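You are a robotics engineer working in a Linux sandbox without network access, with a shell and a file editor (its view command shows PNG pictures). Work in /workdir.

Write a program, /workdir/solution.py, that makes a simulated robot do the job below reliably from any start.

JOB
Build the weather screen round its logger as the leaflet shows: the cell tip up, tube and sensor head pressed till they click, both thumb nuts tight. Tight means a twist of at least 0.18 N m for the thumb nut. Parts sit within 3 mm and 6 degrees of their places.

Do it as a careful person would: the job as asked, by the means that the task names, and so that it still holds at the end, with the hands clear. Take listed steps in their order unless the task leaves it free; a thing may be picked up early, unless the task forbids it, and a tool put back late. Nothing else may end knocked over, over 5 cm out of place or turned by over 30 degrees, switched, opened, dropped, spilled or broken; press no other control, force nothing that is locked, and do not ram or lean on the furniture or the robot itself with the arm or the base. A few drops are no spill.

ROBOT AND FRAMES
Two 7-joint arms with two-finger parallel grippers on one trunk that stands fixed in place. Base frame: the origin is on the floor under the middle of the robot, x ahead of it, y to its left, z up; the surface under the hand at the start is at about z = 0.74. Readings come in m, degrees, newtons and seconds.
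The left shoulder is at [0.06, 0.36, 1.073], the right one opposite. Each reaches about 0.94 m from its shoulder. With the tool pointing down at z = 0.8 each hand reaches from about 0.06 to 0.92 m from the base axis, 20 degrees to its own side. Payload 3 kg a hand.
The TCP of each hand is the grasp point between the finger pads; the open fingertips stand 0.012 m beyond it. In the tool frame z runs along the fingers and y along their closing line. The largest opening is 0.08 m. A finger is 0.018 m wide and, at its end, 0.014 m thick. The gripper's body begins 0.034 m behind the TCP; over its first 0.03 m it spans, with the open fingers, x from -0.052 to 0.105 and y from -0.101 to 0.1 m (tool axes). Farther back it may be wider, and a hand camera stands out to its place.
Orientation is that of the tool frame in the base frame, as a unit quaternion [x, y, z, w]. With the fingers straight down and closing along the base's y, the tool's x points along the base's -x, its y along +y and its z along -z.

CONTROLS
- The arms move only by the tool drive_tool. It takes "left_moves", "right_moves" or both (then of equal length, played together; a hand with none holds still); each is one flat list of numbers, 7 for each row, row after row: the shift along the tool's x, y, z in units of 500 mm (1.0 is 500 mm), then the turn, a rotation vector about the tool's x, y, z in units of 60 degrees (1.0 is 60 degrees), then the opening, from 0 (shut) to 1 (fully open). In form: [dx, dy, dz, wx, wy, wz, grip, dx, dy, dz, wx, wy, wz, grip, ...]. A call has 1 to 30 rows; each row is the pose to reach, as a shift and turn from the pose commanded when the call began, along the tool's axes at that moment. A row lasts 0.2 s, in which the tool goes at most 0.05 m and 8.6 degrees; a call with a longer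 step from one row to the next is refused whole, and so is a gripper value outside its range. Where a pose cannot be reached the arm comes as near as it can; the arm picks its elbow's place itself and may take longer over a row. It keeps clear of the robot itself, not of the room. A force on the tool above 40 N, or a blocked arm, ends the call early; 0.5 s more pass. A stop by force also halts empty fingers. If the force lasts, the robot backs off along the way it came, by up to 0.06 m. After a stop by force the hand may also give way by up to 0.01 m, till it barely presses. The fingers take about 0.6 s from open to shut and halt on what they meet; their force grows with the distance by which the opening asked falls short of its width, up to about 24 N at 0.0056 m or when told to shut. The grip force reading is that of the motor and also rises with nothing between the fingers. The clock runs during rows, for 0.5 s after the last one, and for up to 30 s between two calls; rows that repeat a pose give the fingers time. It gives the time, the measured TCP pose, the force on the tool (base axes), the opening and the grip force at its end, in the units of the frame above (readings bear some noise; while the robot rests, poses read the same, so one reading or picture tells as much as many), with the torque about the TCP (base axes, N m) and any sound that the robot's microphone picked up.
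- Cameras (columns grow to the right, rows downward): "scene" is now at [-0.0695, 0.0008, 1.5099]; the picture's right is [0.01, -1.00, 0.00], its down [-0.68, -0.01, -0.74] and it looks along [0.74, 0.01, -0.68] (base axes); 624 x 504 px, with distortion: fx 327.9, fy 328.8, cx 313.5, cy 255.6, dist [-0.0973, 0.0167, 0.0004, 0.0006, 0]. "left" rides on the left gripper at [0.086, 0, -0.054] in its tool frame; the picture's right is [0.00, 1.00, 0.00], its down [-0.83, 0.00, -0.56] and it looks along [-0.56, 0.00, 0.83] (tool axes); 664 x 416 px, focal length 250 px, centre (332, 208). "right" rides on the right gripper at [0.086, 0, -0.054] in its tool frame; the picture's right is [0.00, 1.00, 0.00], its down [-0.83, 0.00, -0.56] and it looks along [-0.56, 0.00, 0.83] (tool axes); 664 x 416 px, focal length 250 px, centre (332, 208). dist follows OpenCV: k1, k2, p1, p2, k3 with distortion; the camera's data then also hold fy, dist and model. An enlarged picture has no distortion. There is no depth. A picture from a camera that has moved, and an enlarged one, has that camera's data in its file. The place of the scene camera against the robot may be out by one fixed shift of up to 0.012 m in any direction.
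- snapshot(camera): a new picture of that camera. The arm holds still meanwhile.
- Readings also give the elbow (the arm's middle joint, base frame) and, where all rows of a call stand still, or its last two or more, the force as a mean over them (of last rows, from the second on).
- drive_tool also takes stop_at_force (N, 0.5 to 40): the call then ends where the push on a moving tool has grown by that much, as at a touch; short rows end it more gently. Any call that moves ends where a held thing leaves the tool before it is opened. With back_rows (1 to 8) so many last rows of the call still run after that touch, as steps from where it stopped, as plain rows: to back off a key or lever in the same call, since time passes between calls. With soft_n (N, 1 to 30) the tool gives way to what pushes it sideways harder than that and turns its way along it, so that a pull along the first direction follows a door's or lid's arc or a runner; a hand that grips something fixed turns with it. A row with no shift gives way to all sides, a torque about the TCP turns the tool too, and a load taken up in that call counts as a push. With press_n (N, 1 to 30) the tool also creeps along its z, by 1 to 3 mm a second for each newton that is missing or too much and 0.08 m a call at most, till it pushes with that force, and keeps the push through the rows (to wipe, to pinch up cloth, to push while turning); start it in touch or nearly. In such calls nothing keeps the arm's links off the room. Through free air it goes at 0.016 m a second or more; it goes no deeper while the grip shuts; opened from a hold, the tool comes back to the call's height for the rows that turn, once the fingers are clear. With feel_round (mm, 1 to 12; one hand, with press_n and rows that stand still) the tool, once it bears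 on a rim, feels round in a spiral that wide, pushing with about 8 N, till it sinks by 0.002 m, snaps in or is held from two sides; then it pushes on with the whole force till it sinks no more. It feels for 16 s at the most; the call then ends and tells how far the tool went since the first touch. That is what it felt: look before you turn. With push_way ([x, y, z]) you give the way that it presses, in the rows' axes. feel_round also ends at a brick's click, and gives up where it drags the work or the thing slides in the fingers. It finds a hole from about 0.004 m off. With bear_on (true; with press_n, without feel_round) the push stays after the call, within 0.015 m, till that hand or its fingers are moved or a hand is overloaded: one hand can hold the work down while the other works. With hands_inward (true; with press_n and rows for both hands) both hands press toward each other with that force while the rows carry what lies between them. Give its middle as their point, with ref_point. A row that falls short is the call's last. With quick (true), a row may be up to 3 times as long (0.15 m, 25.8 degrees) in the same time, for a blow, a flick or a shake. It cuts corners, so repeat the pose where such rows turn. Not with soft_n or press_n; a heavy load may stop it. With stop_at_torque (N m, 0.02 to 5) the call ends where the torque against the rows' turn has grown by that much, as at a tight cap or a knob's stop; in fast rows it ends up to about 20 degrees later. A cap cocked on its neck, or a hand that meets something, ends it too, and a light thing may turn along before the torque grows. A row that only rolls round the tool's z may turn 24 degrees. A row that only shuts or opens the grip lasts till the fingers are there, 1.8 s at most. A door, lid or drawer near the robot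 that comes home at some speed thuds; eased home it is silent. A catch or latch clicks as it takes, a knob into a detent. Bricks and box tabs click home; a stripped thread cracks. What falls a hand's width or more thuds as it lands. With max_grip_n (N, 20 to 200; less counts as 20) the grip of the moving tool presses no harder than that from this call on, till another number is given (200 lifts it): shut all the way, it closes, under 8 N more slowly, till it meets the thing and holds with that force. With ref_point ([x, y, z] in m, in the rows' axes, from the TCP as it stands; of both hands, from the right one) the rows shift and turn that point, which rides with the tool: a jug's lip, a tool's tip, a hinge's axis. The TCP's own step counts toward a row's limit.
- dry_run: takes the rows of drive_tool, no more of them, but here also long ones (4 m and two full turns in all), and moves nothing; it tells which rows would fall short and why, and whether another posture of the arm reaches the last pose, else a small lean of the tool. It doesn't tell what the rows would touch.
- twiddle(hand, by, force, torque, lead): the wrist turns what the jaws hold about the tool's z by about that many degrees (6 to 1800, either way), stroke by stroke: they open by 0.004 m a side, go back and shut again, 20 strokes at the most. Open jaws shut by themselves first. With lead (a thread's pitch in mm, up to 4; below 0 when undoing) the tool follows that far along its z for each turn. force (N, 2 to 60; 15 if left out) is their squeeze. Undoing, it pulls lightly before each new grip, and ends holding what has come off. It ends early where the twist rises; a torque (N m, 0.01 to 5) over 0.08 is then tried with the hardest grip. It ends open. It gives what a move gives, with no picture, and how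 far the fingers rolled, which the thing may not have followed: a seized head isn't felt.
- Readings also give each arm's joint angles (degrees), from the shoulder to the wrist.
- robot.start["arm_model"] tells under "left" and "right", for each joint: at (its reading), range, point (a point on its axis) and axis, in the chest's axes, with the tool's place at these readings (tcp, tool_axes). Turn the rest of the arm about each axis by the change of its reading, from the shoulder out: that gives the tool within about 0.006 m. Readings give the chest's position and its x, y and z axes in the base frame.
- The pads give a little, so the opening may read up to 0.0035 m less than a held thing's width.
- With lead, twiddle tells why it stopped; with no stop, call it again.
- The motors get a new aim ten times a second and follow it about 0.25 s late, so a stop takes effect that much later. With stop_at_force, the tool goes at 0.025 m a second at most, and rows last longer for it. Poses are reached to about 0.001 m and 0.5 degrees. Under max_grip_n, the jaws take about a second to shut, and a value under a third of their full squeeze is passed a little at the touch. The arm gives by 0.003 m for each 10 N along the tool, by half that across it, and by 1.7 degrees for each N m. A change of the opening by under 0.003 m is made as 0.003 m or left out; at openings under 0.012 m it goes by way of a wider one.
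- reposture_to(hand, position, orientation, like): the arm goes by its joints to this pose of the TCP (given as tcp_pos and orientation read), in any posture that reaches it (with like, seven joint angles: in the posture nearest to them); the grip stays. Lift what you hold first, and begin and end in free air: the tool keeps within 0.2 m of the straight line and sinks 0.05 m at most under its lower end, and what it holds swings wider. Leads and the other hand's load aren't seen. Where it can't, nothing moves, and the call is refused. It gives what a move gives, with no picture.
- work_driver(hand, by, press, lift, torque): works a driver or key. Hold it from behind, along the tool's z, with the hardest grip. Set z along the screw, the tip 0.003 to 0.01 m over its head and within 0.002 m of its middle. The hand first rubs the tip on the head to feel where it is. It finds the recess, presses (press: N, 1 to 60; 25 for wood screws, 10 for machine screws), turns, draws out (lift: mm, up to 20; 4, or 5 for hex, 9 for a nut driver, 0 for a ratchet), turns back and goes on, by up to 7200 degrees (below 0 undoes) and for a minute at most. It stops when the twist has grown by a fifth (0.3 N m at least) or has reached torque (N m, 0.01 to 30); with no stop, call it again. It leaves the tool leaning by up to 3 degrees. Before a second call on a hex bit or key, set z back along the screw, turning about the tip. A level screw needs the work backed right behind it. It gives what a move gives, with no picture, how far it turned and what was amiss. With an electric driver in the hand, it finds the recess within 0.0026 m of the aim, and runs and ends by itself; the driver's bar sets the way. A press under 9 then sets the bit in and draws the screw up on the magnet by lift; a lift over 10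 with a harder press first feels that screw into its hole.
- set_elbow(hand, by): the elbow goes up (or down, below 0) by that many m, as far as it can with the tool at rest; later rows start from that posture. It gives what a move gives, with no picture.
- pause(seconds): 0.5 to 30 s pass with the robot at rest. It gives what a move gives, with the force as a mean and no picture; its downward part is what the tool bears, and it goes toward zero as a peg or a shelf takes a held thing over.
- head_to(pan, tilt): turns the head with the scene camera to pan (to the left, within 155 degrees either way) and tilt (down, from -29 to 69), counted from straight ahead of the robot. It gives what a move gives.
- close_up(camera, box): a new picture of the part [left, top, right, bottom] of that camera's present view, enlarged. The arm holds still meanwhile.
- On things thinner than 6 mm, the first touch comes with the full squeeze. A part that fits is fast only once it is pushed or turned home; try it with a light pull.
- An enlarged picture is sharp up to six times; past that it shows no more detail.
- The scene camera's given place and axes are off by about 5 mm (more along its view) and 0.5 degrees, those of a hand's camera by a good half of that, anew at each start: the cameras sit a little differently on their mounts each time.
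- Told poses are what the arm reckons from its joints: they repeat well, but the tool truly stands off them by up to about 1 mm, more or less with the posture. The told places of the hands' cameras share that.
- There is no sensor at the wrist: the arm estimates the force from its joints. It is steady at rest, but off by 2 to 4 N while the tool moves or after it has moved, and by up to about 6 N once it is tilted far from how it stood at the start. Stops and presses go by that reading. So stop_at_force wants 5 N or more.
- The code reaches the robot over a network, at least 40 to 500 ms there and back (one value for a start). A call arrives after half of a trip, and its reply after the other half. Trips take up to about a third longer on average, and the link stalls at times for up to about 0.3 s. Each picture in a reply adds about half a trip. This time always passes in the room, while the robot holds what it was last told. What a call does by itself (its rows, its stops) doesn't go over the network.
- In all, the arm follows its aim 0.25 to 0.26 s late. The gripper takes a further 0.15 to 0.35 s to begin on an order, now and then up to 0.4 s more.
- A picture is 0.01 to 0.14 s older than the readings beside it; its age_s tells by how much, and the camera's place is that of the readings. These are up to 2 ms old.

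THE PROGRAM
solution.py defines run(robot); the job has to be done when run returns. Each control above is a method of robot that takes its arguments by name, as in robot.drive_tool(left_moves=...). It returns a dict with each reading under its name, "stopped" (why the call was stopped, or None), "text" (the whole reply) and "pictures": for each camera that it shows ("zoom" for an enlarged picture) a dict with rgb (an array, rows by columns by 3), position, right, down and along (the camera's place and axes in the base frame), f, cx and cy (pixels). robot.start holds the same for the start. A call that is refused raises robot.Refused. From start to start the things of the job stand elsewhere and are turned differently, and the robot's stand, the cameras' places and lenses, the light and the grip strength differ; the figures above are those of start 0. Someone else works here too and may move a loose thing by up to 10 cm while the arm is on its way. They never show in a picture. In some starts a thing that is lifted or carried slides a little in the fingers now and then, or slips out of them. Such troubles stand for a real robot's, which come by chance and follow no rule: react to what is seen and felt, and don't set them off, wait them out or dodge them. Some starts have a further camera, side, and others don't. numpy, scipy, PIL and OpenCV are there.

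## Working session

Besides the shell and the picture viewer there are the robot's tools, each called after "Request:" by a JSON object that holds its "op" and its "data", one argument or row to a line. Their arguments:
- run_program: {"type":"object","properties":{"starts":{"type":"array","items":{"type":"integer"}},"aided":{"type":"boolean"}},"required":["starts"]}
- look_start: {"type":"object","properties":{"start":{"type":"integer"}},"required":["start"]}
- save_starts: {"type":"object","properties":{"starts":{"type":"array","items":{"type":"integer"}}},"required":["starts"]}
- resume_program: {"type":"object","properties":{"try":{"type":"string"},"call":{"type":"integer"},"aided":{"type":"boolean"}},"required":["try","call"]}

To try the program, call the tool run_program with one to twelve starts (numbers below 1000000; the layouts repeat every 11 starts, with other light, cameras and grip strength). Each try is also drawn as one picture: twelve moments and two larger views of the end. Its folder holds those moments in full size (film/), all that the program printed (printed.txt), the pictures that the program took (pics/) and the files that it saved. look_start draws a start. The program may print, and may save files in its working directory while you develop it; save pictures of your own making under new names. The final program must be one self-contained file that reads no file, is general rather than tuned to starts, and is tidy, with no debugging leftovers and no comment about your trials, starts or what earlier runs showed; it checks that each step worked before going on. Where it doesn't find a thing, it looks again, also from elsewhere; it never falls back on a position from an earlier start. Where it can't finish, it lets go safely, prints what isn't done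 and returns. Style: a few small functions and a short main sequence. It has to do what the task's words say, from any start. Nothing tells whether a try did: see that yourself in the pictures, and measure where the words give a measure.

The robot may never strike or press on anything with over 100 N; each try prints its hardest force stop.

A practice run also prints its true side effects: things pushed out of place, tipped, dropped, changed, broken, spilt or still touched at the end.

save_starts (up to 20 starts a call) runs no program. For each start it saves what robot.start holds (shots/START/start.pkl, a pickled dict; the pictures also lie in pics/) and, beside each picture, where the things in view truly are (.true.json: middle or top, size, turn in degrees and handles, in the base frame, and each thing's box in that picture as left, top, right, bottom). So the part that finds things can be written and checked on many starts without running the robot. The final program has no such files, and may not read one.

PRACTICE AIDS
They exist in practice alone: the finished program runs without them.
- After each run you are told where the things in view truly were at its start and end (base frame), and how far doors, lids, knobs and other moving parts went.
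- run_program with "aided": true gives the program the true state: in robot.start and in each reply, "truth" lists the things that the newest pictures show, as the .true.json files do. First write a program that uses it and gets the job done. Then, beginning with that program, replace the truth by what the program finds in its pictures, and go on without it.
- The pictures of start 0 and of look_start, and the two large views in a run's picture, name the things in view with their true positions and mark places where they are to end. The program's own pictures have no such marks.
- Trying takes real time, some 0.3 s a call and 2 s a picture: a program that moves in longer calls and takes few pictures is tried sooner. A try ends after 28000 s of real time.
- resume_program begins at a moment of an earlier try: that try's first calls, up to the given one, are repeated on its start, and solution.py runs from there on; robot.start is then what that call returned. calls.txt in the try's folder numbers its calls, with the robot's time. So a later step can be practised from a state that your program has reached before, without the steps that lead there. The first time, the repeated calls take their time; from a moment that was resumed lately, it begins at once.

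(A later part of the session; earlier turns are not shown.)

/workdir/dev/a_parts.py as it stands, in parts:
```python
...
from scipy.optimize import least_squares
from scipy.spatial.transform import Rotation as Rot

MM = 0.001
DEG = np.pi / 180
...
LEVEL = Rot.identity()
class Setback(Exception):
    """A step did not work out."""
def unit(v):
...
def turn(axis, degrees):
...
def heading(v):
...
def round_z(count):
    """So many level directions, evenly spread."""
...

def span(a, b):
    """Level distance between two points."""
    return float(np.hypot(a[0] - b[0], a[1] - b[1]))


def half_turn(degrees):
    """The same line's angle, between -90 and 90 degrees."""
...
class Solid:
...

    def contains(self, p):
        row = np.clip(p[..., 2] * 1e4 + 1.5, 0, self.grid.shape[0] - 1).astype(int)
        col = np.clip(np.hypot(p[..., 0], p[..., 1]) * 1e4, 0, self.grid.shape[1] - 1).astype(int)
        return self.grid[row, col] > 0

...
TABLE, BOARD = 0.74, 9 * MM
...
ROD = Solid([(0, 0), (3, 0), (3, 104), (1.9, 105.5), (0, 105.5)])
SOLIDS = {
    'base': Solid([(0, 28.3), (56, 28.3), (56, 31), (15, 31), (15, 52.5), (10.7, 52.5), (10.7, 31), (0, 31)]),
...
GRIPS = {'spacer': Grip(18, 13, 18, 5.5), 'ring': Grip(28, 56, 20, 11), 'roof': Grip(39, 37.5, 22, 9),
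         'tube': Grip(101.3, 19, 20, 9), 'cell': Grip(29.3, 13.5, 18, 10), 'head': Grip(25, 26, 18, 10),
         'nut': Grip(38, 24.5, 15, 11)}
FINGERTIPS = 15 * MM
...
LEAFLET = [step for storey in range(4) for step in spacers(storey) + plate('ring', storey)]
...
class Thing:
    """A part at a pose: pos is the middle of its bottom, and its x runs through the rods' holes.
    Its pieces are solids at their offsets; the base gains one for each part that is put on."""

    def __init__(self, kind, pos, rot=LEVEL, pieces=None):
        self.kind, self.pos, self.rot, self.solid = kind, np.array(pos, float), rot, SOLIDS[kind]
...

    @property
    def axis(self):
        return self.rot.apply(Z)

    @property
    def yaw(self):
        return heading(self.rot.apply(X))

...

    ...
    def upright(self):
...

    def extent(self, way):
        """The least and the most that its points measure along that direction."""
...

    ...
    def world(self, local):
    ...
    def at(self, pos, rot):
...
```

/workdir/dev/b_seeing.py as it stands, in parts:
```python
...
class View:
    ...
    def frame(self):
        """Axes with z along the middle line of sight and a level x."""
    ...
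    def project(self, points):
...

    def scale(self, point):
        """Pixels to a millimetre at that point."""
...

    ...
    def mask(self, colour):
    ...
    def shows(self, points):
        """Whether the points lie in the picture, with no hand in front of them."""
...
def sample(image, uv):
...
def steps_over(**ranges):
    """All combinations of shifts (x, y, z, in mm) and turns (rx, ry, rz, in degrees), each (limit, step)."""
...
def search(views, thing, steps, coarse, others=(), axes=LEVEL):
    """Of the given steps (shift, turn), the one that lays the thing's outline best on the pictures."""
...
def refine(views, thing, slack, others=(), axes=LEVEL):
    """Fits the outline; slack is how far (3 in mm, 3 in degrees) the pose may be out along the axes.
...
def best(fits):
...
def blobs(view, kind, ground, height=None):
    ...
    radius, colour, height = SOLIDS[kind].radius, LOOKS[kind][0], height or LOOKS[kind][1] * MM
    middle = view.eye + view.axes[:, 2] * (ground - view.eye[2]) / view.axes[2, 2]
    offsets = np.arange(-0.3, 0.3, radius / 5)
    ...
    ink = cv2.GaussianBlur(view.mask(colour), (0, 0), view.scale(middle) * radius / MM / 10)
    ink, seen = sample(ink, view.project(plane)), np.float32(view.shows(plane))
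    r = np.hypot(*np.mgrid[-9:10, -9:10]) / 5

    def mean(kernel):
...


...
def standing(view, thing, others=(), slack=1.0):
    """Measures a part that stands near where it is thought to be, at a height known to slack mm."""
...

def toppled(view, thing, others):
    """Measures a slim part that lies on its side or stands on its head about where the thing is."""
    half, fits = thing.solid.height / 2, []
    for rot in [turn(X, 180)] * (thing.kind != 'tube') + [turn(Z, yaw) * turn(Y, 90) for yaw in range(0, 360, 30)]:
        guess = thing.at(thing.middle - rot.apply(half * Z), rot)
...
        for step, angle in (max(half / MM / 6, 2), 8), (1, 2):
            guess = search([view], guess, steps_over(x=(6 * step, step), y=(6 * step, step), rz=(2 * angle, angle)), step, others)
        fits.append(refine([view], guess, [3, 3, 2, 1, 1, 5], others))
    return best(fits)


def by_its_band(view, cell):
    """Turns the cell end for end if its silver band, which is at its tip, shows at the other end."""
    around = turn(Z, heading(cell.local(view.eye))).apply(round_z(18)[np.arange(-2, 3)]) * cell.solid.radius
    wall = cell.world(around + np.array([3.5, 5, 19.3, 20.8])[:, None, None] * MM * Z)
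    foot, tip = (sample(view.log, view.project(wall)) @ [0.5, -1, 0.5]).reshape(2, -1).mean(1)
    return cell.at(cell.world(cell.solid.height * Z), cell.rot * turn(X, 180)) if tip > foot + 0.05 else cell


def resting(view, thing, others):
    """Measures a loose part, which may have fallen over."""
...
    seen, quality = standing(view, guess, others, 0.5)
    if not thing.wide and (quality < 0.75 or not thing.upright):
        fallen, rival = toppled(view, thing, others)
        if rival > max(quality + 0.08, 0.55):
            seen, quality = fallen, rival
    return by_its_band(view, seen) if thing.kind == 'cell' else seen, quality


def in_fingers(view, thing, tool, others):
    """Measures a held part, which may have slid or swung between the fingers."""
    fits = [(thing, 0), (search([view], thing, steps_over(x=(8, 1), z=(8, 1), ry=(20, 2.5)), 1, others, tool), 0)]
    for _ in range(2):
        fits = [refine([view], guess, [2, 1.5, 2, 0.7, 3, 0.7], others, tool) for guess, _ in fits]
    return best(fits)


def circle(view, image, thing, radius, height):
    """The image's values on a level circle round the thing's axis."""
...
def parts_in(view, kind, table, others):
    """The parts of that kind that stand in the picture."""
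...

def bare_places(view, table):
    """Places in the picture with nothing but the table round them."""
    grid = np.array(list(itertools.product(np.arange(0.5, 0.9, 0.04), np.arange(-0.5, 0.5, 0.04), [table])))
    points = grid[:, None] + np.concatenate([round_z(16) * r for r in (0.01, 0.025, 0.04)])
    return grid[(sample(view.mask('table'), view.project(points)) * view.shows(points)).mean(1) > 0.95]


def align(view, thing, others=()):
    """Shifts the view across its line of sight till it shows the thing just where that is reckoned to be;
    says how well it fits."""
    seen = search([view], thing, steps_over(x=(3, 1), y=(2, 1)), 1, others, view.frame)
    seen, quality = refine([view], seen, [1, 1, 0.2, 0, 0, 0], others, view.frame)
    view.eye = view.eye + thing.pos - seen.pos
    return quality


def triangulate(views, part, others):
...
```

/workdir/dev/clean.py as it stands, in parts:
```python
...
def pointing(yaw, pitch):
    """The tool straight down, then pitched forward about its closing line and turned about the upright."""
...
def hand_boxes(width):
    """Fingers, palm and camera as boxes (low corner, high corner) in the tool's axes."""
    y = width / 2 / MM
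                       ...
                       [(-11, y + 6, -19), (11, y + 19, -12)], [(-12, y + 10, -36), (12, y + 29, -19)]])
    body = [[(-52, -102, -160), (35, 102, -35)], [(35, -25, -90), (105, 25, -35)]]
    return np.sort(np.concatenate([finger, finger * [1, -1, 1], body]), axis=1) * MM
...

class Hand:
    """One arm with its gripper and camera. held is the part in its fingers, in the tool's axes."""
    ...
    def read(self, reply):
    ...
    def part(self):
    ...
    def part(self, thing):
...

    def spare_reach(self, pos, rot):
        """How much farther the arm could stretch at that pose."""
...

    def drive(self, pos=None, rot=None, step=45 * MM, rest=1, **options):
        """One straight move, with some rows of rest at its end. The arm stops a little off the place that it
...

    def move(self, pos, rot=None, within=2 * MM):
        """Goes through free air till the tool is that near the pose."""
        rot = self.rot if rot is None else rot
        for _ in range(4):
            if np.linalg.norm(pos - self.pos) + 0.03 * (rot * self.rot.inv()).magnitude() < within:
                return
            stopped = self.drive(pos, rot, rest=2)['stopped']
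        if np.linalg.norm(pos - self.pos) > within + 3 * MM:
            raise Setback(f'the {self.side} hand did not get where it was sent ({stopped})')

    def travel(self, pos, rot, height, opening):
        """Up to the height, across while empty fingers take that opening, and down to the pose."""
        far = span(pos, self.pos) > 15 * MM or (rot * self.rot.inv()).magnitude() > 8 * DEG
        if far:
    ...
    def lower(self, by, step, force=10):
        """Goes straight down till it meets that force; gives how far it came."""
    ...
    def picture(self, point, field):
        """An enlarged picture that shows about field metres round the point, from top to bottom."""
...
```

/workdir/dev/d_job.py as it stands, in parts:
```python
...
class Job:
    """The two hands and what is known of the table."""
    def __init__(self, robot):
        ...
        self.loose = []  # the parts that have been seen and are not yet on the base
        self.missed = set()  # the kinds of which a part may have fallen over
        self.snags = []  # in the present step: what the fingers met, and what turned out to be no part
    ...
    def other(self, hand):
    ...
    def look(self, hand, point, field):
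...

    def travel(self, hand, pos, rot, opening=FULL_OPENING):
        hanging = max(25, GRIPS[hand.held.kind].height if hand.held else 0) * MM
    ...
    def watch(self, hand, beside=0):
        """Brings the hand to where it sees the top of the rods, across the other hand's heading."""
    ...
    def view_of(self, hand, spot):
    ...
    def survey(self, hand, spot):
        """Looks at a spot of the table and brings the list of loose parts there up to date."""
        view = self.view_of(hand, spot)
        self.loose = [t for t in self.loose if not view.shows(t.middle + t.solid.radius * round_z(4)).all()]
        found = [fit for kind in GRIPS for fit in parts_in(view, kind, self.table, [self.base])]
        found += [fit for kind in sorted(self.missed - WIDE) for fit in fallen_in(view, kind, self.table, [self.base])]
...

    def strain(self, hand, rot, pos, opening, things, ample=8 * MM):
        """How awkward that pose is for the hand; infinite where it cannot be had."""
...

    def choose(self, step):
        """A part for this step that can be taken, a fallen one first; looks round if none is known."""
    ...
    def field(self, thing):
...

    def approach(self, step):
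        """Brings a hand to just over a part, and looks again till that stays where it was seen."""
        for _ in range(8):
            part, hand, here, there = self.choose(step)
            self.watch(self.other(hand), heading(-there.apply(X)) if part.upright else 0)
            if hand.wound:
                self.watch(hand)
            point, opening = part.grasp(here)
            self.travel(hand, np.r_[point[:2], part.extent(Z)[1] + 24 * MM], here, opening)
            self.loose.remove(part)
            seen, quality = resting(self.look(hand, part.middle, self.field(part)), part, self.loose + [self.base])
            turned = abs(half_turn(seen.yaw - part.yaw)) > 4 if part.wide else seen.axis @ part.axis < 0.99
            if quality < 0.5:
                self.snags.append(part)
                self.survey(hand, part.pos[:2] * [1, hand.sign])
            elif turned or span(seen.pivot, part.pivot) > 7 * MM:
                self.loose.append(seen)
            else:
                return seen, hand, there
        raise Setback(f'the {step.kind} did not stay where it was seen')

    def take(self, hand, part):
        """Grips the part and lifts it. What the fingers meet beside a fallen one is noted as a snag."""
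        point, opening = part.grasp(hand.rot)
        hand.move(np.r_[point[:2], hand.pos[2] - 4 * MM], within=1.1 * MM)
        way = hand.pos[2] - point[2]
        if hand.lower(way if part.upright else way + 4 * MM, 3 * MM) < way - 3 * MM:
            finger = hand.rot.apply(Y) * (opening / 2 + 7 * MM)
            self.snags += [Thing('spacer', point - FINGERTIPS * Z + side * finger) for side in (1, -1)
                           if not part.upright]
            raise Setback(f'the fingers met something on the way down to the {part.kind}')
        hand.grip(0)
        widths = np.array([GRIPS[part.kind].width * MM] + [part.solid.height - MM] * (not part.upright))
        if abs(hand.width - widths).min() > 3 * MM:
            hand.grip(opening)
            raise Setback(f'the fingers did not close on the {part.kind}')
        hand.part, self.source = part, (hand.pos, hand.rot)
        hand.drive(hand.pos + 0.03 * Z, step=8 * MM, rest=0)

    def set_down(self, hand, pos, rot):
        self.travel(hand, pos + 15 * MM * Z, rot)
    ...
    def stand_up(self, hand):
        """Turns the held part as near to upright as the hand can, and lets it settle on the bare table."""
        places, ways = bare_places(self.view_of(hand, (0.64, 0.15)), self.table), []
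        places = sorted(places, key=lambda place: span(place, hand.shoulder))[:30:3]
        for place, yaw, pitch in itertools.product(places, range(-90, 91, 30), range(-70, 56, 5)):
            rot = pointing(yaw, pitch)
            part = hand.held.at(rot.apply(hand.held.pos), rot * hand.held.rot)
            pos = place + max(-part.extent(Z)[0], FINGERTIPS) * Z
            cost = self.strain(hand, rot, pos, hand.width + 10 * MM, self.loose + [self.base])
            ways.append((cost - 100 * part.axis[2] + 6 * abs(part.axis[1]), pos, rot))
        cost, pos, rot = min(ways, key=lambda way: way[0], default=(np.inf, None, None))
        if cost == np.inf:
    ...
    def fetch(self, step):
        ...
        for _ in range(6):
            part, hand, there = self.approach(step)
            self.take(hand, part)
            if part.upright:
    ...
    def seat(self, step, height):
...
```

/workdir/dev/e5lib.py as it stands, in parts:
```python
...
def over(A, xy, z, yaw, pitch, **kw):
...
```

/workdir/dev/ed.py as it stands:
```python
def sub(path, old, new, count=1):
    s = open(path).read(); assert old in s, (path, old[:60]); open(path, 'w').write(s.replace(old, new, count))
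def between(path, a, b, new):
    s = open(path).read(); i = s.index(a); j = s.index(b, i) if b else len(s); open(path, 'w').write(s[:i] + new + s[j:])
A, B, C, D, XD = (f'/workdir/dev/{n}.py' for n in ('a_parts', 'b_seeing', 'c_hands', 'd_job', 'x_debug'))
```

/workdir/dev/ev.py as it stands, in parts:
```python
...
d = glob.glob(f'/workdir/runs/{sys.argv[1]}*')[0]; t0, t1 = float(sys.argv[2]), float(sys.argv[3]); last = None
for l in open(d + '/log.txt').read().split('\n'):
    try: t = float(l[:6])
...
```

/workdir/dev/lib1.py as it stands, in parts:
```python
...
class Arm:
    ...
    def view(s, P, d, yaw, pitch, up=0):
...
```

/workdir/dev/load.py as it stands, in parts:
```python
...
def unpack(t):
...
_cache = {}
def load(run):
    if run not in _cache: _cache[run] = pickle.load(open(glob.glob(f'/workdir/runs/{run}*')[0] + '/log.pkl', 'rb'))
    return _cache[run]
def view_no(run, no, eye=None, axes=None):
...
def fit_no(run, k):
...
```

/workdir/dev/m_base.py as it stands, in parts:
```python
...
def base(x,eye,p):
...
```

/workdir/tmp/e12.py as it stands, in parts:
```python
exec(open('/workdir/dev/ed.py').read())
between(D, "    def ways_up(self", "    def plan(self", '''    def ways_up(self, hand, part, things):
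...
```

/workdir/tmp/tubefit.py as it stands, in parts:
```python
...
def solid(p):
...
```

View /workdir/tmp/a.png

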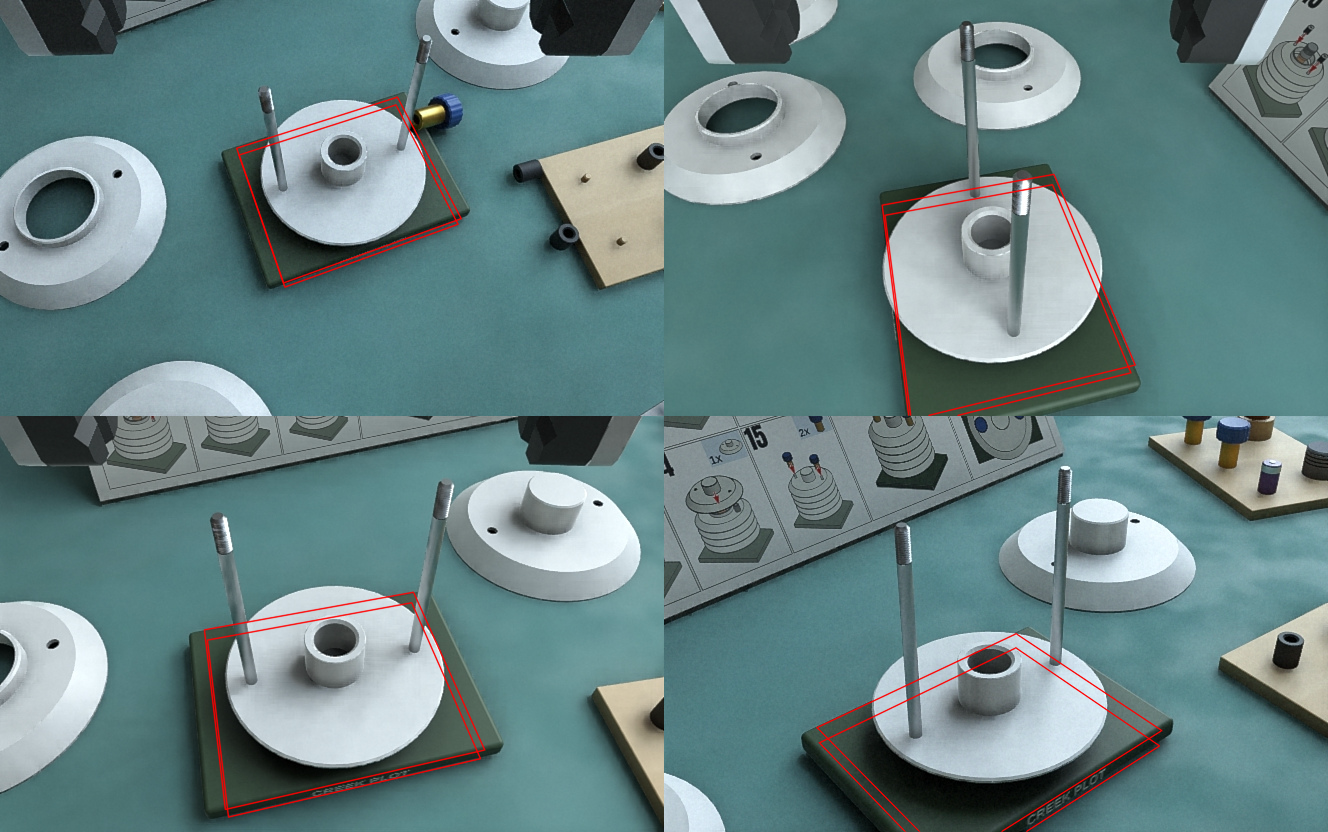

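```bash
cd /workdir && mkdir -p dev/v034 && cp dev/[a-d]_*.py dev/v034/ && python - <<'EOF'
exec(open('dev/ed.py').read())
sub(A, '''def span(a, b):''', '''def lattice(xs, ys, zs):
    return np.array(list(itertools.product(xs, ys, zs)))


def span(a, b):''')
sub(A, '''
    def contains(self, p):''', '''        corners = zip(self.rz, self.rz[1:])
        line = np.concatenate([np.linspace(a, b, int(np.linalg.norm(b - a) * 200) + 2)[1:] for a, b in corners])
        self.surface = np.concatenate([round_z(int(r * 1200) + 8) * r + z * Z for r, z in line])

    def contains(self, p):''')
sub(A, "SOLIDS = {", "FOOT = lattice(np.linspace(-74, 74, 31), np.linspace(-55, 55, 23), [10]) * MM\nSOLIDS = {")
sub(A, "    def extent(self, way):", '''    @property
    def surface(self):
        """Points all over it, about 5 mm apart."""
        points = [solid.surface + at for solid, at in self.pieces]
        return self.world(np.concatenate(points + [FOOT] * (self.kind == 'base')))

    def extent(self, way):''')
between(C, "    body = [[(-52", "class Hand:", '''    body = [[(-52, -102, -160), (35, 102, -35)], [(35, -25, -90), (105, 25, -35)], [(-50, -50, -270), (50, 50, -110)]]
    return np.sort(np.concatenate([finger, finger * [1, -1, 1], body]), axis=1) * MM


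''')
sub(C, '"""Fingers, palm and camera as boxes', '"""Fingers, palm, camera and wrist as boxes')
between(C, "    def spare_reach", "    def drive", '''    def wrist(self, pos, rot):
        """Where the forearm ends at that pose."""
        axis = rot.apply(Z)
        return pos - 0.207 * axis + 0.088 * unit(np.cross(axis, np.cross(self.shoulder - pos, axis)))

    def spare_reach(self, pos, rot):
        """How much farther the arm could stretch at that pose."""
        return 0.718 - np.linalg.norm(self.wrist(pos, rot) - self.shoulder)

    def clearance(self, pos, rot, opening, points, table):
        """How near the arm at that pose comes to the points or the table; a gap to low things counts double."""
        low, high = hand_boxes(opening).transpose(1, 2, 0)[..., None]
        local, up = rot.inv().apply(points - pos).T[:, None], rot.inv().apply(Z)[:, None, None]
        gaps = np.maximum(low - local, local - high).max(0).min(0) * np.where(points[:, 2] < table + 11 * MM, 2, 1)
        forearm = np.linspace(self.wrist(pos, rot), self.shoulder, 12)[:4]
        lowest = pos[2] + np.minimum(low * up, high * up).sum(0).min()
        return min(gaps.min(), cdist(forearm, points).min() - 0.06, 2 * (lowest - table))

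''')
sub(A, "from scipy.spatial.transform", "from scipy.spatial.distance import cdist\nfrom scipy.spatial.transform")
between(C, "    def move(self", "    def travel", '''    def move(self, pos, rot=None, within=2 * MM):
        """Goes through free air, slowly where that is downward, till the tool is that near the pose."""
        rot = self.rot if rot is None else rot
        for _ in range(4):
            if np.linalg.norm(pos - self.pos) + 0.03 * (rot * self.rot.inv()).magnitude() < within:
                return
            downward = self.pos[2] - pos[2] > span(pos, self.pos)
            if self.drive(pos, rot, (12 if downward else 45) * MM, rest=2)['stopped']:
                break
        if np.linalg.norm(pos - self.pos) > within + 3 * MM:
            raise Setback(f'the {self.side} hand did not get where it was sent')

''')
between(B, "def bare_places", "def align", '''def bare_places(view, table):
    """Places in the picture with nothing but the table round them."""
    places = lattice(np.arange(0.5, 0.9, 0.04), np.arange(-0.5, 0.5, 0.04), [table])
    points = places[:, None] + np.concatenate([round_z(16) * r for r in (0.01, 0.025, 0.04)])
    return places[(sample(view.mask('table'), view.project(points)) * view.shows(points)).mean(1) > 0.95]


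def boards_in(view, table):
    """Points on the tops of the boards in the picture."""
    points = view.plane(table, 4 * MM)
    wood = cv2.medianBlur(view.mask('board'), 5)
    top, bottom = (sample(wood, view.project(p)) * view.shows(p) > 0.5 for p in (points + BOARD * Z, points))
    return points[top & bottom] + BOARD * Z


''')
sub(B, '''    def scale(self, point):''', '''    def plane(self, height, step):
        """Rows of points on a level square that lies round the camera's axis at that height."""
        middle = self.eye + self.axes[:, 2] * (height - self.eye[2]) / self.axes[2, 2]
        offsets = np.arange(-0.3, 0.3, step)
        return middle + offsets[:, None] * X + offsets[:, None, None] * Y

    def scale(self, point):''')
between(B, "    middle = view.eye + view.axes[:, 2] * (ground", "    ink, seen = ", '''    plane = view.plane(ground, radius / 5) + height * Z
    ink = cv2.GaussianBlur(view.mask(colour), (0, 0), view.scale(plane.mean((0, 1))) * radius / MM / 10)
''')
between(D, "    def strain(self", "    def choose", '''    def obstacles(self, things, near):
        """Points on the things, the boards and the snags round a place, and under what overhangs."""
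        points = np.concatenate([thing.surface for thing in things] + [self.boards] + self.snags)
        points = np.concatenate([points, points - 35 * MM * Z])
        points = points[(points[:, 2] > self.table) & (np.hypot(*(points - near).T[:2]) < 0.35)]
        return np.concatenate([points, [near - Z]])

    def strain(self, hand, rot, pos, opening, points, ample=8 * MM):
        """How awkward that pose is for the hand; infinite where it cannot be had."""
        reach, askew = min(hand.spare_reach(pos + up * Z, rot) for up in (0, 0.06)), heading(-rot.apply(X))
        room = hand.clearance(pos, rot, opening, points, self.table) if reach > 2 * MM and abs(askew) < 95 else 0
        if room < 2 * MM:
            return np.inf
        return 3 * max(0, 1 - reach / 0.02) ** 2 + 5 * max(0, 1 - room / ample) ** 2 + (askew / 50) ** 2

    def grasp(self, hand, rot, part, points):
        """The cost, the TCP's place and the opening to take the part, if need be with the edges of the pads."""
        pos, opening = part.grasp(rot)
        for shift in 0, 5, -5:
            shifted = pos + shift * MM * np.cross(rot.apply(Y), Z)
            cost = self.strain(hand, rot, shifted, opening, points, 14 * MM)
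            if cost < np.inf:
                return cost + abs(shift), shifted, opening
        return np.inf, pos, opening

    def ways_on(self, hand, part, step, points):
        """Ways to take a standing part and put it on, as (cost, orientation at the part, at the base)."""
        grip, yaws = GRIPS[part.kind], np.arange(-88, 89, 8)
        pos, opening = self.seat(step, step.leave + grip.height).pos, (grip.width + grip.leave) * MM
        stack = self.base.surface[self.base.surface[:, 2] > pos[2] - 0.06]
        for pitch in range(10, 41, 5):
            here = [pointing(yaw, pitch) for yaw in yaws]
            there = [pointing(half_turn(yaw + self.base.yaw - part.yaw), pitch) for yaw in yaws] if part.wide else here
            first = [self.grasp(hand, rot, part, points)[0] for rot in here]
            second = [self.strain(hand, rot, pos, opening, stack, 6 * MM) for rot in there]
            for i in range(len(yaws)):
                j = i if part.wide else np.argmin(second)
                yield first[i] + second[j] + ((pitch - 15) / 20) ** 2, here[i], there[j]

    def ways_up(self, hand, part, points):
        """Ways to take a fallen part, best those from which the hand can pitch it farthest toward upright.
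        A short one that is hemmed in may be taken askew or by its ends."""
        asides = (0, 12, -12, 24, -24, 90, 78, 102) if part.solid.height < 0.04 else (0,)
        for aside, (back, last), pitch in itertools.product(asides, [(0, 25), (180, -42)], range(-42, 23, 8)):
            rot = pointing(heading(part.axis) + aside + back, pitch)
            gain = np.sin(abs(last - pitch) * DEG) * (aside < 45) - abs(np.sin(2 * aside * DEG)) / 2
            yield self.grasp(hand, rot, part, points)[0] - 30 * gain, rot, None

    def plan(self, part, step):
        """The hand for this part and how it is turned at the part and at the base, or None."""
        if any(span(part.middle, snag[0]) < 8 * MM for snag in self.snags):
            return None
        points = self.obstacles([t for t in self.loose + [self.base] if t is not part], part.pos)
        for hand in sorted(self.hands, key=lambda h: span(h.shoulder, part.pos)):
            ways = self.ways_on(hand, part, step, points) if part.upright else self.ways_up(hand, part, points)
            cost, here, there = min(ways, key=lambda way: way[0])
            if cost < np.inf:
                return hand, here, there

''')
sub(D, "        self.missed = set()", "        self.boards = np.zeros((0, 3))  # points on their tops\n        self.missed = set()")
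sub(D, "        found = [fit for kind in GRIPS", "        self.boards = np.concatenate([self.boards[~view.shows(self.boards)], boards_in(view, self.table)])\n        found = [fit for kind in GRIPS")
sub(D, "brings the list of loose parts there up to date", "brings what is known of it up to date")
EOF
cat > dev/mock.py <<'EOF'
exec(open('/workdir/dev/load.py').read())
def yp(rot): return '(%.0f,%.0f)' % (heading(-rot.apply(X)), np.arcsin(-rot.apply(X)[2]) / DEG)
def mock(run, call):
    L = load(run); st = L['states'][call]
    job = Job.__new__(Job); job.base = unpack(st['base']); job.loose = [unpack(t) for t in st['loose']]; job.snags = []; job.hands = []; job.missed = set()
    for side in ('right', 'left'):
        h = Hand.__new__(Hand); h.side = side; h.sign = 1 if side == 'left' else -1; h.shoulder = np.array([0.06, 0.36 * h.sign, 1.073]); job.hands.append(h)
    job.boards = np.zeros((0, 3))
    import re
    for no in re.findall(r'survey v(\d+)', open(glob.glob(f'/workdir/runs/{run}*')[0] + '/log.txt').read())[:4]:
        v = view_no(run, int(no)); job.boards = np.concatenate([job.boards[~v.shows(job.boards)], boards_in(v, job.table)])
    return job, st['step']
EOF
cat > tmp/pl.py <<'EOF'
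exec(open('/workdir/dev/mock.py').read())
import re
run = sys.argv[1]; text = open(glob.glob(f'/workdir/runs/{run}*')[0] + '/log.txt').read(); out = []; t0 = time.time()
for call in load(run)['states']:
    job, k = mock(run, call)
    if k > 19: continue
    step = LEAFLET[k]; parts = sorted([t for t in job.loose if t.kind == step.kind and t.upright], key=lambda t: span(t.pos, job.base.pos))
    if not parts: continue
    old = re.search(r'call %d q3.*\n.*yaw \S+ (.*)' % call, text); old = old and ''.join(re.findall(r'\([-\d]+,[-\d]+\)', old.group(1))).replace('-0,', '0,')
    p = job.plan(parts[0], step); new = p and (yp(p[1]) + yp(p[2])).replace('-0,', '0,')
    if p:
        c, pos, op = job.grasp(p[0], p[1], parts[0], job.obstacles([t for t in job.loose + [job.base] if t is not parts[0]], parts[0].pos))
        if span(pos, parts[0].grasp(p[1])[0]) > 0.001: new += 'SHIFT'
    if new != old: out.append(f'{k}{step.kind[:2]} {old}>{new}')
print(run, '%.0fs' % (time.time() - t0), len(job.boards), *out, sep=' | ')
im = np.zeros((400, 800, 3), np.uint8)
for p in job.boards: cv2.circle(im, (int(400 - p[1] * 500), int(600 - p[0] * 500)), 0, (0, 200, 255))
for t in job.loose + [job.base]: cv2.circle(im, (int(400 - t.pos[1] * 500), int(600 - t.pos[0] * 500)), int(t.solid.radius * 500), (255, 255, 255))
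cv2.imwrite(f'/workdir/tmp/b_{run}.png', im)
EOF
nproc; for s in 56 57 58 59 60 61 62 63 64 65 66; do echo 034_start$s; done | xargs -P 4 -n 1 python tmp/pl.py; python -c "
import cv2, glob, numpy as np
I=[cv2.imread(f)[20:380,20:780] for f in sorted(glob.glob('tmp/b_034*.png'))][:6]
cv2.imwrite('tmp/a.png', np.vstack([np.hstack(I[i:i+2]) for i in (0,2,4)]))"
```

```text
2
034_start57 | 35s | 2411 | 1sp (0,15)(0,15)>(0,10)(0,10) | 3sp (0,15)(0,15)>(0,10)(0,10) | 6sp (0,15)(0,15)>(0,10)(0,10) | 8ri (24,10)(22,10)>(32,15)(30,15) | 9sp (0,15)(0,15)>(0,10)(0,10) | 10sp (0,15)(0,15)>(0,10)(0,10) | 11ri (24,15)(26,15)>(24,10)(26,10) | 12tu (0,15)(0,15)>(0,15)(-8,15) | 15sp (0,15)(-24,15)>(0,15)(48,15) | 16sp >None
034_start59 | 39s | 2237 | 1sp (0,15)(0,15)>(0,10)(0,10) | 2ri (-32,15)(-22,15)>(-32,10)(-22,10) | 4sp (0,15)(0,15)>(0,10)(0,10) | 5ri (-32,15)(-23,15)>(-32,10)(-23,10) | 7sp (0,15)(0,15)>(0,10)(0,10) | 9sp (0,15)(0,15)>(0,10)(0,10) | 10sp (0,15)(0,15)>(0,10)(0,10) | 11ri (0,15)(43,15)>(0,10)(43,10) | 12tu (0,20)(0,20)>(0,20)(8,20) | 13ce (0,10)(0,10)>(8,10)(-8,10) | 14he (8,15)(0,15)>(0,15)(0,15) | 16sp (0,15)(-48,15)>(0,10)(-48,10) | 17ro (8,15)(34,15)>(-40,15)(-14,15)
034_start56 | 40s | 2423 | 0sp (-8,15)(0,15)>(0,20)(0,20) | 1sp (-8,15)(0,15)>(0,15)(0,15) | 3sp (-8,15)(0,15)>(0,20)(0,20) | 4sp (-8,15)(0,15)>(0,15)(0,15) | 6sp (-8,15)(0,15)>(0,20)(0,20) | 7sp (-8,15)(0,15)>(0,15)(0,15) | 9sp (-8,15)(0,15)>(0,20)(0,20) | 10sp (-8,15)(0,15)>(0,15)(0,15) | 12tu (0,15)(0,15)>(0,10)(0,10) | 16sp (0,15)(40,15)>(0,10)(40,10) | 17ro (-16,15)(-31,15)>(-16,10)(-31,10)
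034_start58 | 40s | 2306 | 0sp (-8,15)(0,15)>(0,10)(0,10) | 1sp (-8,15)(0,15)>(0,10)(0,10) | 3sp (-8,15)(0,15)>(0,10)(0,10) | 4sp (-8,15)(0,15)>(0,15)(0,15) | 6sp (-8,15)(0,15)>(0,15)(0,15) | 7sp (-8,15)(0,15)>(0,10)(0,10) | 9sp (-8,15)(0,15)>(0,15)(-8,15) | 10sp (-8,15)(0,15)>(0,10)(0,10) | 12tu (0,15)(0,15)>(0,15)(-8,15) | 13ce (0,10)(0,10)>(0,10)(-8,10) | 15sp (0,15)(-24,15)>(0,10)(56,10) | 16sp (0,15)(40,15)>(0,10)(32,10)
034_start60 | 42s | 2498 | 1sp (0,15)(0,15)>(0,10)(0,10) | 2ri (-16,10)(-29,10)>(-24,15)(-37,15) | 3sp (0,15)(0,15)>(0,10)(0,10) | 6sp (0,15)(0,15)>(0,10)(0,10) | 9sp (0,15)(0,15)>(0,10)(0,10) | 10sp (0,15)(0,15)>(0,10)(0,10) | 15sp (0,15)(-16,15)>(0,15)(-48,15) | 16sp (0,15)(16,15)>(0,10)(48,10)
034_start62 | 41s | 2338 | 1sp (-8,15)(0,15)>(0,10)(0,10) | 3sp (-8,15)(0,15)>(0,10)(0,10) | 4sp (-8,15)(0,15)>(0,10)(0,10) | 6sp (-8,15)(0,15)>(0,10)(0,10) | 7sp (-8,15)(0,15)>(0,15)(0,15) | 9sp (-8,15)(0,15)>(0,15)(8,15) | 10sp (-8,15)(0,15)>(0,10)(0,10) | 11ri (-16,10)(-23,10)>(-24,15)(-31,15) | 12tu (0,15)(0,15)>(0,15)(8,15) | 13ce (0,10)(0,10)>(0,10)(8,10) | 15sp (0,15)(-8,15)>(0,10)(-40,10) | 16sp (0,15)(24,15)>(0,15)(-48,15) | 17ro (-16,20)(-18,20)>(-16,15)(-18,15) | 17ro (-8,15)(-17,15)>(-16,15)(-25,15)
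034_start63 | 41s | 2364 | 0sp (0,15)(0,15)>(0,10)(0,10) | 3sp (0,15)(0,15)>(0,10)(0,10) | 6sp (0,15)(0,15)>(0,10)(0,10) | 7sp (0,15)(0,15)>(0,10)(0,10) | 8ri (-32,10)(-30,10)>(32,10)(34,10) | 9sp (0,15)(0,15)>(0,10)(0,10) | 10sp (0,15)(0,15)>(0,10)(0,10) | 15sp (0,15)(-16,15)>(0,10)(-48,10) | 16sp (0,15)(16,15)>(0,10)(48,10)
034_start61 | 43s | 2349 | 0sp (0,15)(0,15)>(0,10)(0,10) | 1sp (0,15)(0,15)>(0,10)(0,10) | 3sp (0,15)(0,15)>(0,10)(0,10) | 4sp (0,15)(0,15)>(0,10)(0,10) | 5ri (-24,15)(-22,15)>(-24,10)(-22,10) | 6sp (0,15)(0,15)>(0,10)(0,10) | 8ri (-40,15)(-21,15)>(-40,10)(-21,10) | 9sp (0,15)(0,15)>(0,10)(0,10) | 10sp (0,15)(0,15)>(0,10)(0,10) | 12tu (0,40)(0,40)>(0,40)(-8,40) | 13ce (0,10)(0,10)>(0,10)(-8,10) | 14he (16,20)(0,20)>(16,15)(0,15) | 15sp (0,15)(-24,15)>(0,20)(-32,20) | 17ro (-32,15)(-34,15)>(-8,10)(-10,10) | 18nu (-8,35)(0,35)>(-16,30)(0,30)
034_start64 | 29s | 2374 | 0sp (-8,15)(0,15)>(0,10)(0,10) | 1sp (-8,15)(0,15)>(0,15)(0,15) | 3sp (-8,15)(0,15)>(0,10)(0,10) | 4sp (-8,15)(0,15)>(0,15)(0,15) | 6sp (-8,15)(0,15)>(0,10)(0,10) | 7sp (-8,15)(0,15)>(0,10)(0,10) | 8ri (16,10)(19,10)>(24,10)(27,10) | 9sp (-8,15)(0,15)>(0,15)(0,15) | 10sp (-8,15)(0,15)>(0,10)(0,10) | 13ce (0,10)(0,10)>(8,10)(8,10)
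034_start65 | 28s | 2354 | 0sp (-8,15)(0,15)>(0,10)(0,10) | 1sp (-8,15)(0,15)>(0,15)(0,15) | 3sp (-8,15)(0,15)>(0,10)(0,10) | 4sp (-8,15)(0,15)>(0,10)(0,10) | 6sp (-8,15)(0,15)>(0,15)(0,15) | 7sp (-8,15)(0,15)>(0,10)(0,10) | 8ri (0,10)(29,10)>(8,15)(37,15) | 9sp (-8,15)(0,15)>(0,10)(0,10) | 10sp (-8,15)(0,15)>(0,10)(0,10) | 11ri (32,15)(31,15)>(32,10)(31,10) | 12tu (0,20)(0,20)>(0,15)(0,15) | 15sp (0,20)(-16,20)>(0,10)(-40,10) | 16sp (0,10)(40,10)>(0,15)(48,15)
034_start66 | 31s | 2459 | 0sp (0,15)(0,15)>(0,10)(0,10) | 2ri (-16,15)(-19,15)>(-16,10)(-19,10) | 3sp (0,15)(0,15)>(0,10)(0,10) | 4sp (0,15)(0,15)>(0,10)(0,10) | 7sp (0,15)(0,15)>(0,10)(0,10) | 8ri (-48,15)(-17,15)>(-48,10)(-17,10) | 9sp (0,15)(0,15)>(0,10)(0,10) | 10sp (0,15)(0,15)>(0,10)(0,10) | 11ri (-48,10)(-13,10)>(-56,15)(-21,15) | 12tu (0,15)(0,15)>(0,15)(8,15) | 12tu (0,15)(0,15)>(0,10)(0,10) | 15sp (0,15)(-32,15)>(0,10)(-32,10) | 16sp (0,15)(-48,15)>(0,15)(-40,15)
```

View /workdir/tmp/a.png

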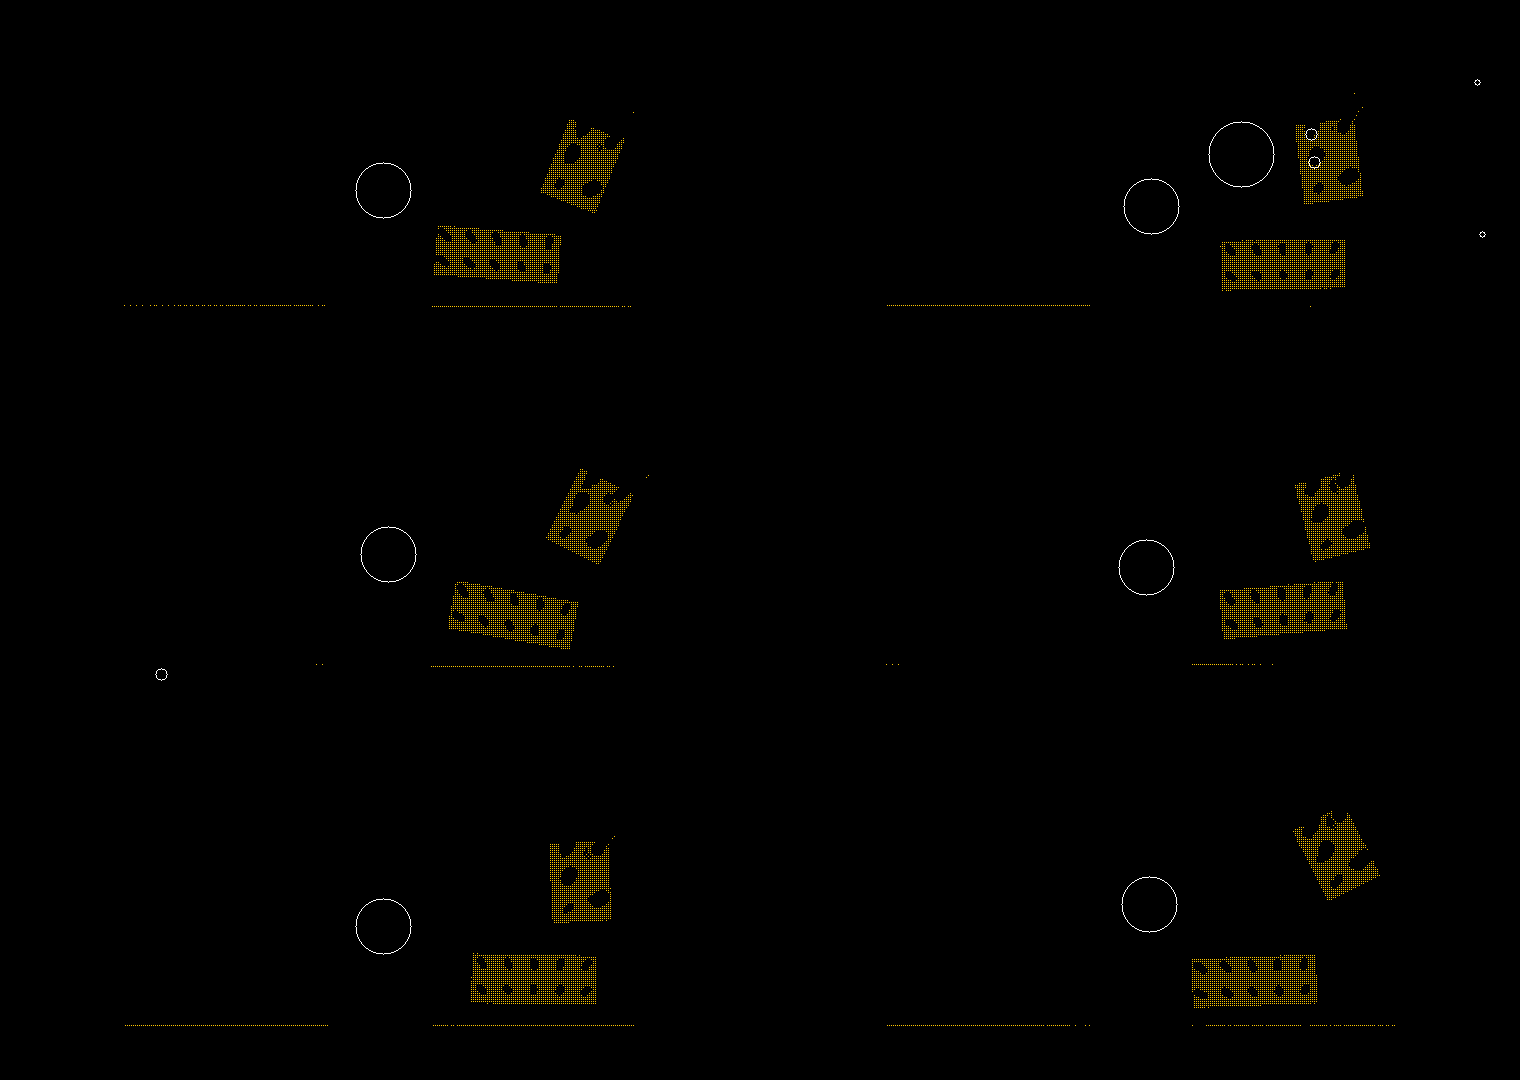

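```bash
cd /workdir && python - <<'EOF'
exec(open('dev/ed.py').read())
sub(C, "a gap to low things counts double", "gaps to low things count threefold")
sub(C, "table + 11 * MM, 2, 1)", "table + 11 * MM, 3, 1)")
sub(C, "2 * (lowest - table))", "3 * (lowest - table))")
between(D, "    def approach(self", "    def set_down", '''    def approach(self, step):
        """Brings a hand to just over a part, and looks again till that stays where it was seen."""
        for _ in range(8):
            part, hand, here, there = self.choose(step)
            self.watch(self.other(hand), heading(-there.apply(X)) if part.upright else 0)
            if hand.wound:
                self.watch(hand)
            pos, opening = part.grasp(here)
            self.travel(hand, np.r_[pos[:2], part.extent(Z)[1] + 24 * MM], here, opening)
            self.loose.remove(part)
            others = self.loose + [self.base]
            seen, quality = resting(self.look(hand, part.middle, self.field(part)), part, others)
            cost, pos, _ = self.grasp(hand, here, seen, self.obstacles(others, pos))
            turned = abs(half_turn(seen.yaw - part.yaw)) > 4 if part.wide else seen.axis @ part.axis < 0.98
            if quality < 0.5:
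                self.snags.append([part.middle])
                self.survey(hand, part.pos[:2] * [1, hand.sign])
            elif turned or span(seen.pivot, part.pivot) > 7 * MM or cost == np.inf:
                self.loose.append(seen)
            else:
                return hand, seen, pos, there
        raise Setback(f'the {step.kind} did not stay where it was seen')

    def take(self, hand, part, pos):
        """Grips the part with the TCP at that place, and lifts it."""
        hand.move(np.r_[pos[:2], hand.pos[2] - 4 * MM], within=1.1 * MM)
        way, opening = hand.pos[2] - pos[2], hand.opening
        if hand.lower(way if part.upright else way + 4 * MM, 3 * MM) < way - 3 * MM:
            self.snags.append([hand.pos + hand.rot.apply([0, side * (opening / 2 + 7 * MM), 14 * MM]) for side in (1, -1)])
            raise Setback(f'the fingers met something on the way down to the {part.kind}')
        hand.grip(0)
        widths = np.array([GRIPS[part.kind].width * MM] + [part.solid.height - MM] * (not part.upright))
        if abs(hand.width - widths).min() > 3 * MM:
            hand.grip(opening)
            raise Setback(f'the fingers did not close on the {part.kind}')
        hand.part, self.source = part, (hand.pos, hand.rot)
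        hand.drive(hand.pos + 0.03 * Z, step=8 * MM, rest=0)

''')
between(D, "        places, ways = bare_places", "        cost, pos, rot = min(ways", '''        places, ways = bare_places(self.view_of(hand, (0.64, 0.15)), self.table), []
        for place in sorted(places, key=lambda place: span(place, hand.shoulder))[:30:3]:
            points = self.obstacles(self.loose + [self.base], place)
            for rot in itertools.starmap(pointing, itertools.product(range(-90, 91, 30), range(-70, 56, 5))):
                part = hand.held.at(rot.apply(hand.held.pos), rot * hand.held.rot)
                pos = place + max(-part.extent(Z)[0], FINGERTIPS) * Z
                cost = self.strain(hand, rot, pos, hand.width + 10 * MM, points) - 40 * span(pos, self.base.pos)
                ways.append((cost - 100 * part.axis[2] + 6 * abs(part.axis[1]), pos, rot))
''')
sub(D, "            part, hand, there = self.approach(step)\n            self.take(hand, part)", "            hand, part, pos, there = self.approach(step)\n            self.take(hand, part, pos)")
between(B, "def toppled(", "def in_fingers", '''def toppled(view, thing, others):
    """Measures a slim part that lies on its side, leans on something or stands on its head about where the thing is."""
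    half, fits = thing.solid.height / 2, []
    for rot in [turn(X, 180)] * (thing.kind == 'nut') + [turn(Z, yaw) * turn(Y, 90) for yaw in range(0, 360, 30)]:
        guess = thing.at(thing.middle - rot.apply(half * Z), rot)
        guess.pos[2] += thing.extent(Z)[0] - guess.extent(Z)[0]
        for step, angle, slope in (max(half / MM / 6, 2), 8, 0), (1, 2, 12):
            steps = steps_over(x=(5 * step, step), y=(5 * step, step), ry=(slope, 12), rz=(2 * angle, angle))
            guess = search([view], guess, steps, step, others, turn(Z, heading(guess.axis)))
        fits.append(refine([view], guess, [3, 3, 2, 3, 3, 5], others))
    return best(fits)


def wrong_way_round(view, thing):
    """Whether a cell's silver band, which is at its tip, shows at the other end. A spacer's ends are alike:
    its top is the one toward the robot."""
    if thing.kind != 'cell':
        return thing.kind == 'spacer' and not thing.upright and thing.axis[0] > 0
    around = turn(Z, heading(thing.local(view.eye))).apply(round_z(18)[np.arange(-2, 3)]) * thing.solid.radius
    wall = thing.world(around + np.array([3.5, 5, 19.3, 20.8])[:, None, None] * MM * Z)
    foot, tip = (sample(view.log, view.project(wall)) @ [0.5, -1, 0.5]).reshape(2, -1).mean(1)
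    return tip > foot + 0.05


def resting(view, thing, others):
    """Measures a loose part, which may have fallen over."""
    guess = thing if thing.upright else thing.at(np.r_[thing.middle[:2], thing.extent(Z)[0]], LEVEL)
    seen, quality = standing(view, guess, others, 0.5)
    if not thing.wide and (quality < 0.75 or not thing.upright):
        fallen, rival = toppled(view, thing, others)
        if rival > max(quality + 0.08, 0.55):
            seen, quality = fallen, rival
    if wrong_way_round(view, seen):
        seen = seen.at(seen.world(seen.solid.height * Z), seen.rot * turn(X, 180))
    return seen, quality


''')
EOF
cat > tmp/t1.py <<'EOF'
exec(open('/workdir/dev/load.py').read())
import re
# fallen parts at the hover
for run in ('035_start56', '035_start58', '035_start59', '035_start60', '035_start61', '035_start64'):
    for k, f in enumerate(load(run)['fits']):
        st = unpack(f['start'])
        if f['why'] == 'standing' and f['q'] < 0.5 and st.kind in ('nut', 'spacer'):
            (v,), t, o, f = fit_no(run, k); nxt = load(run)['fits'][k + 1]
            g = unpack(nxt['start']) if nxt['why'] == 'toppled' and nxt['views'][0][0] == v.no else Thing('nut', [0.7921, -0.084, 0.7531], turn(Z, -97) * turn(Y, 90))
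            t0 = time.time(); r, q = resting(v, g, o)
            print(run, v.no, r.kind, r.middle * 1000, r.axis * 100, 'q %.2f' % q, 'old %.2f' % nxt['q'], '%.1fs' % (time.time() - t0))
    _cache.clear()
# how grey upright things stand out
rows = []
for s in range(56, 68):
    run = f'034_start{s}'; L = load(run); st = list(L['states'].values())[0]; base = unpack(st['base'])
    for no in re.findall(r'survey v(\d+)', open(f'/workdir/runs/{run}/log.txt').read())[:4]:
        v = view_no(run, int(no))
        for kind in ('spacer', 'head'):
            for t, q in parts_in(v, kind, base.pos[2], [base]):
                radii = np.array([0.6 * t.solid.radius, 1.3 * np.hypot(t.solid.radius, t.solid.height / 2)])
                i, o = sample(v.mask('grey'), v.project(t.middle + v.frame.apply(round_z(24)) * radii[:, None, None])).mean(1)
                rows.append((round(float(i - o), 2), s, no, kind, np.rint(t.pos * 1000).tolist(), round(float(q), 2)))
    _cache.clear()
print(len(rows)); [print(r) for r in sorted(rows)[:14]]
EOF
python tmp/t1.py
```

```text
035_start56 22 spacer [606.7 -88.9 746.9] [-70.3 -71.1   2.1] q 0.93 old 0.93 0.7s
035_start56 29 spacer [606.7 -90.  746.9] [-66.8 -74.3  -4.2] q 0.87 old 0.86 0.7s
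035_start56 30 spacer [606.1 -90.3 746.8] [-72.1 -69.2   3.1] q 0.90 old 0.86 0.7s
035_start56 31 spacer [606.3 -89.8 747. ] [-70.8 -70.6   0.7] q 0.92 old 0.89 0.7s
035_start56 34 spacer [620.3 -58.9 747. ] [-100.    -1.4    1.7] q 0.90 old 0.88 0.7s
035_start56 47 spacer [620.2 -59.  747.1] [-99.9  -3.4   1.8] q 0.96 old 0.96 0.7s
035_start58 22 spacer [ 717.5 -141.7  748.1] [-18.4 -98.2   4.6] q 0.80 old 0.80 0.7s
035_start58 29 spacer [ 718.3 -141.5  747.9] [-18.5 -98.3   0.4] q 0.75 old 0.73 0.8s
035_start58 82 nut [ 784.9 -100.8  758.8] [  4.9 -94.6 -32. ] q 0.84 old 0.73 1.0s
035_start58 91 nut [780.1 -93.7 759.2] [  0.   0. 100.] q 0.25 old 0.74 1.1s
035_start59 22 spacer [ 661.6 -176.6  755.9] [-62.8  77.8  -1.6] q 0.96 old 0.93 0.7s
035_start59 23 spacer [ 659.3 -175.2  757.6] [-66.1  74.9   4.7] q 0.95 old 0.89 0.7s
035_start61 29 spacer [735.5 -81.4 747.8] [-38.6  92.3  -1.8] q 0.94 old 0.93 0.7s
152
(0.22, 58, '13', 'head', [532.0, 437.0, 740.0], 0.62)
(0.3, 65, '7', 'spacer', [894.0, -366.0, 750.0], 0.65)
(0.62, 64, '6', 'head', [801.0, -463.0, 749.0], 0.86)
(0.75, 58, '6', 'head', [798.0, -428.0, 749.0], 1.0)
(0.78, 60, '6', 'head', [799.0, -431.0, 749.0], 1.0)
(0.79, 59, '6', 'head', [815.0, -425.0, 749.0], 1.0)
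(0.79, 62, '6', 'head', [800.0, -442.0, 749.0], 0.93)
(0.79, 65, '6', 'head', [804.0, -427.0, 750.0], 0.98)
(0.92, 63, '6', 'head', [785.0, -428.0, 750.0], 1.0)
(0.92, 66, '7', 'head', [787.0, -418.0, 750.0], 0.83)
(0.97, 61, '7', 'head', [872.0, -437.0, 750.0], 1.0)
(0.99, 56, '6', 'head', [780.0, -418.0, 750.0], 0.97)
(0.99, 56, '6', 'head', [780.0, -418.0, 750.0], 0.97)
(0.99, 64, '7', 'head', [801.0, -463.0, 749.0], 0.92)
```

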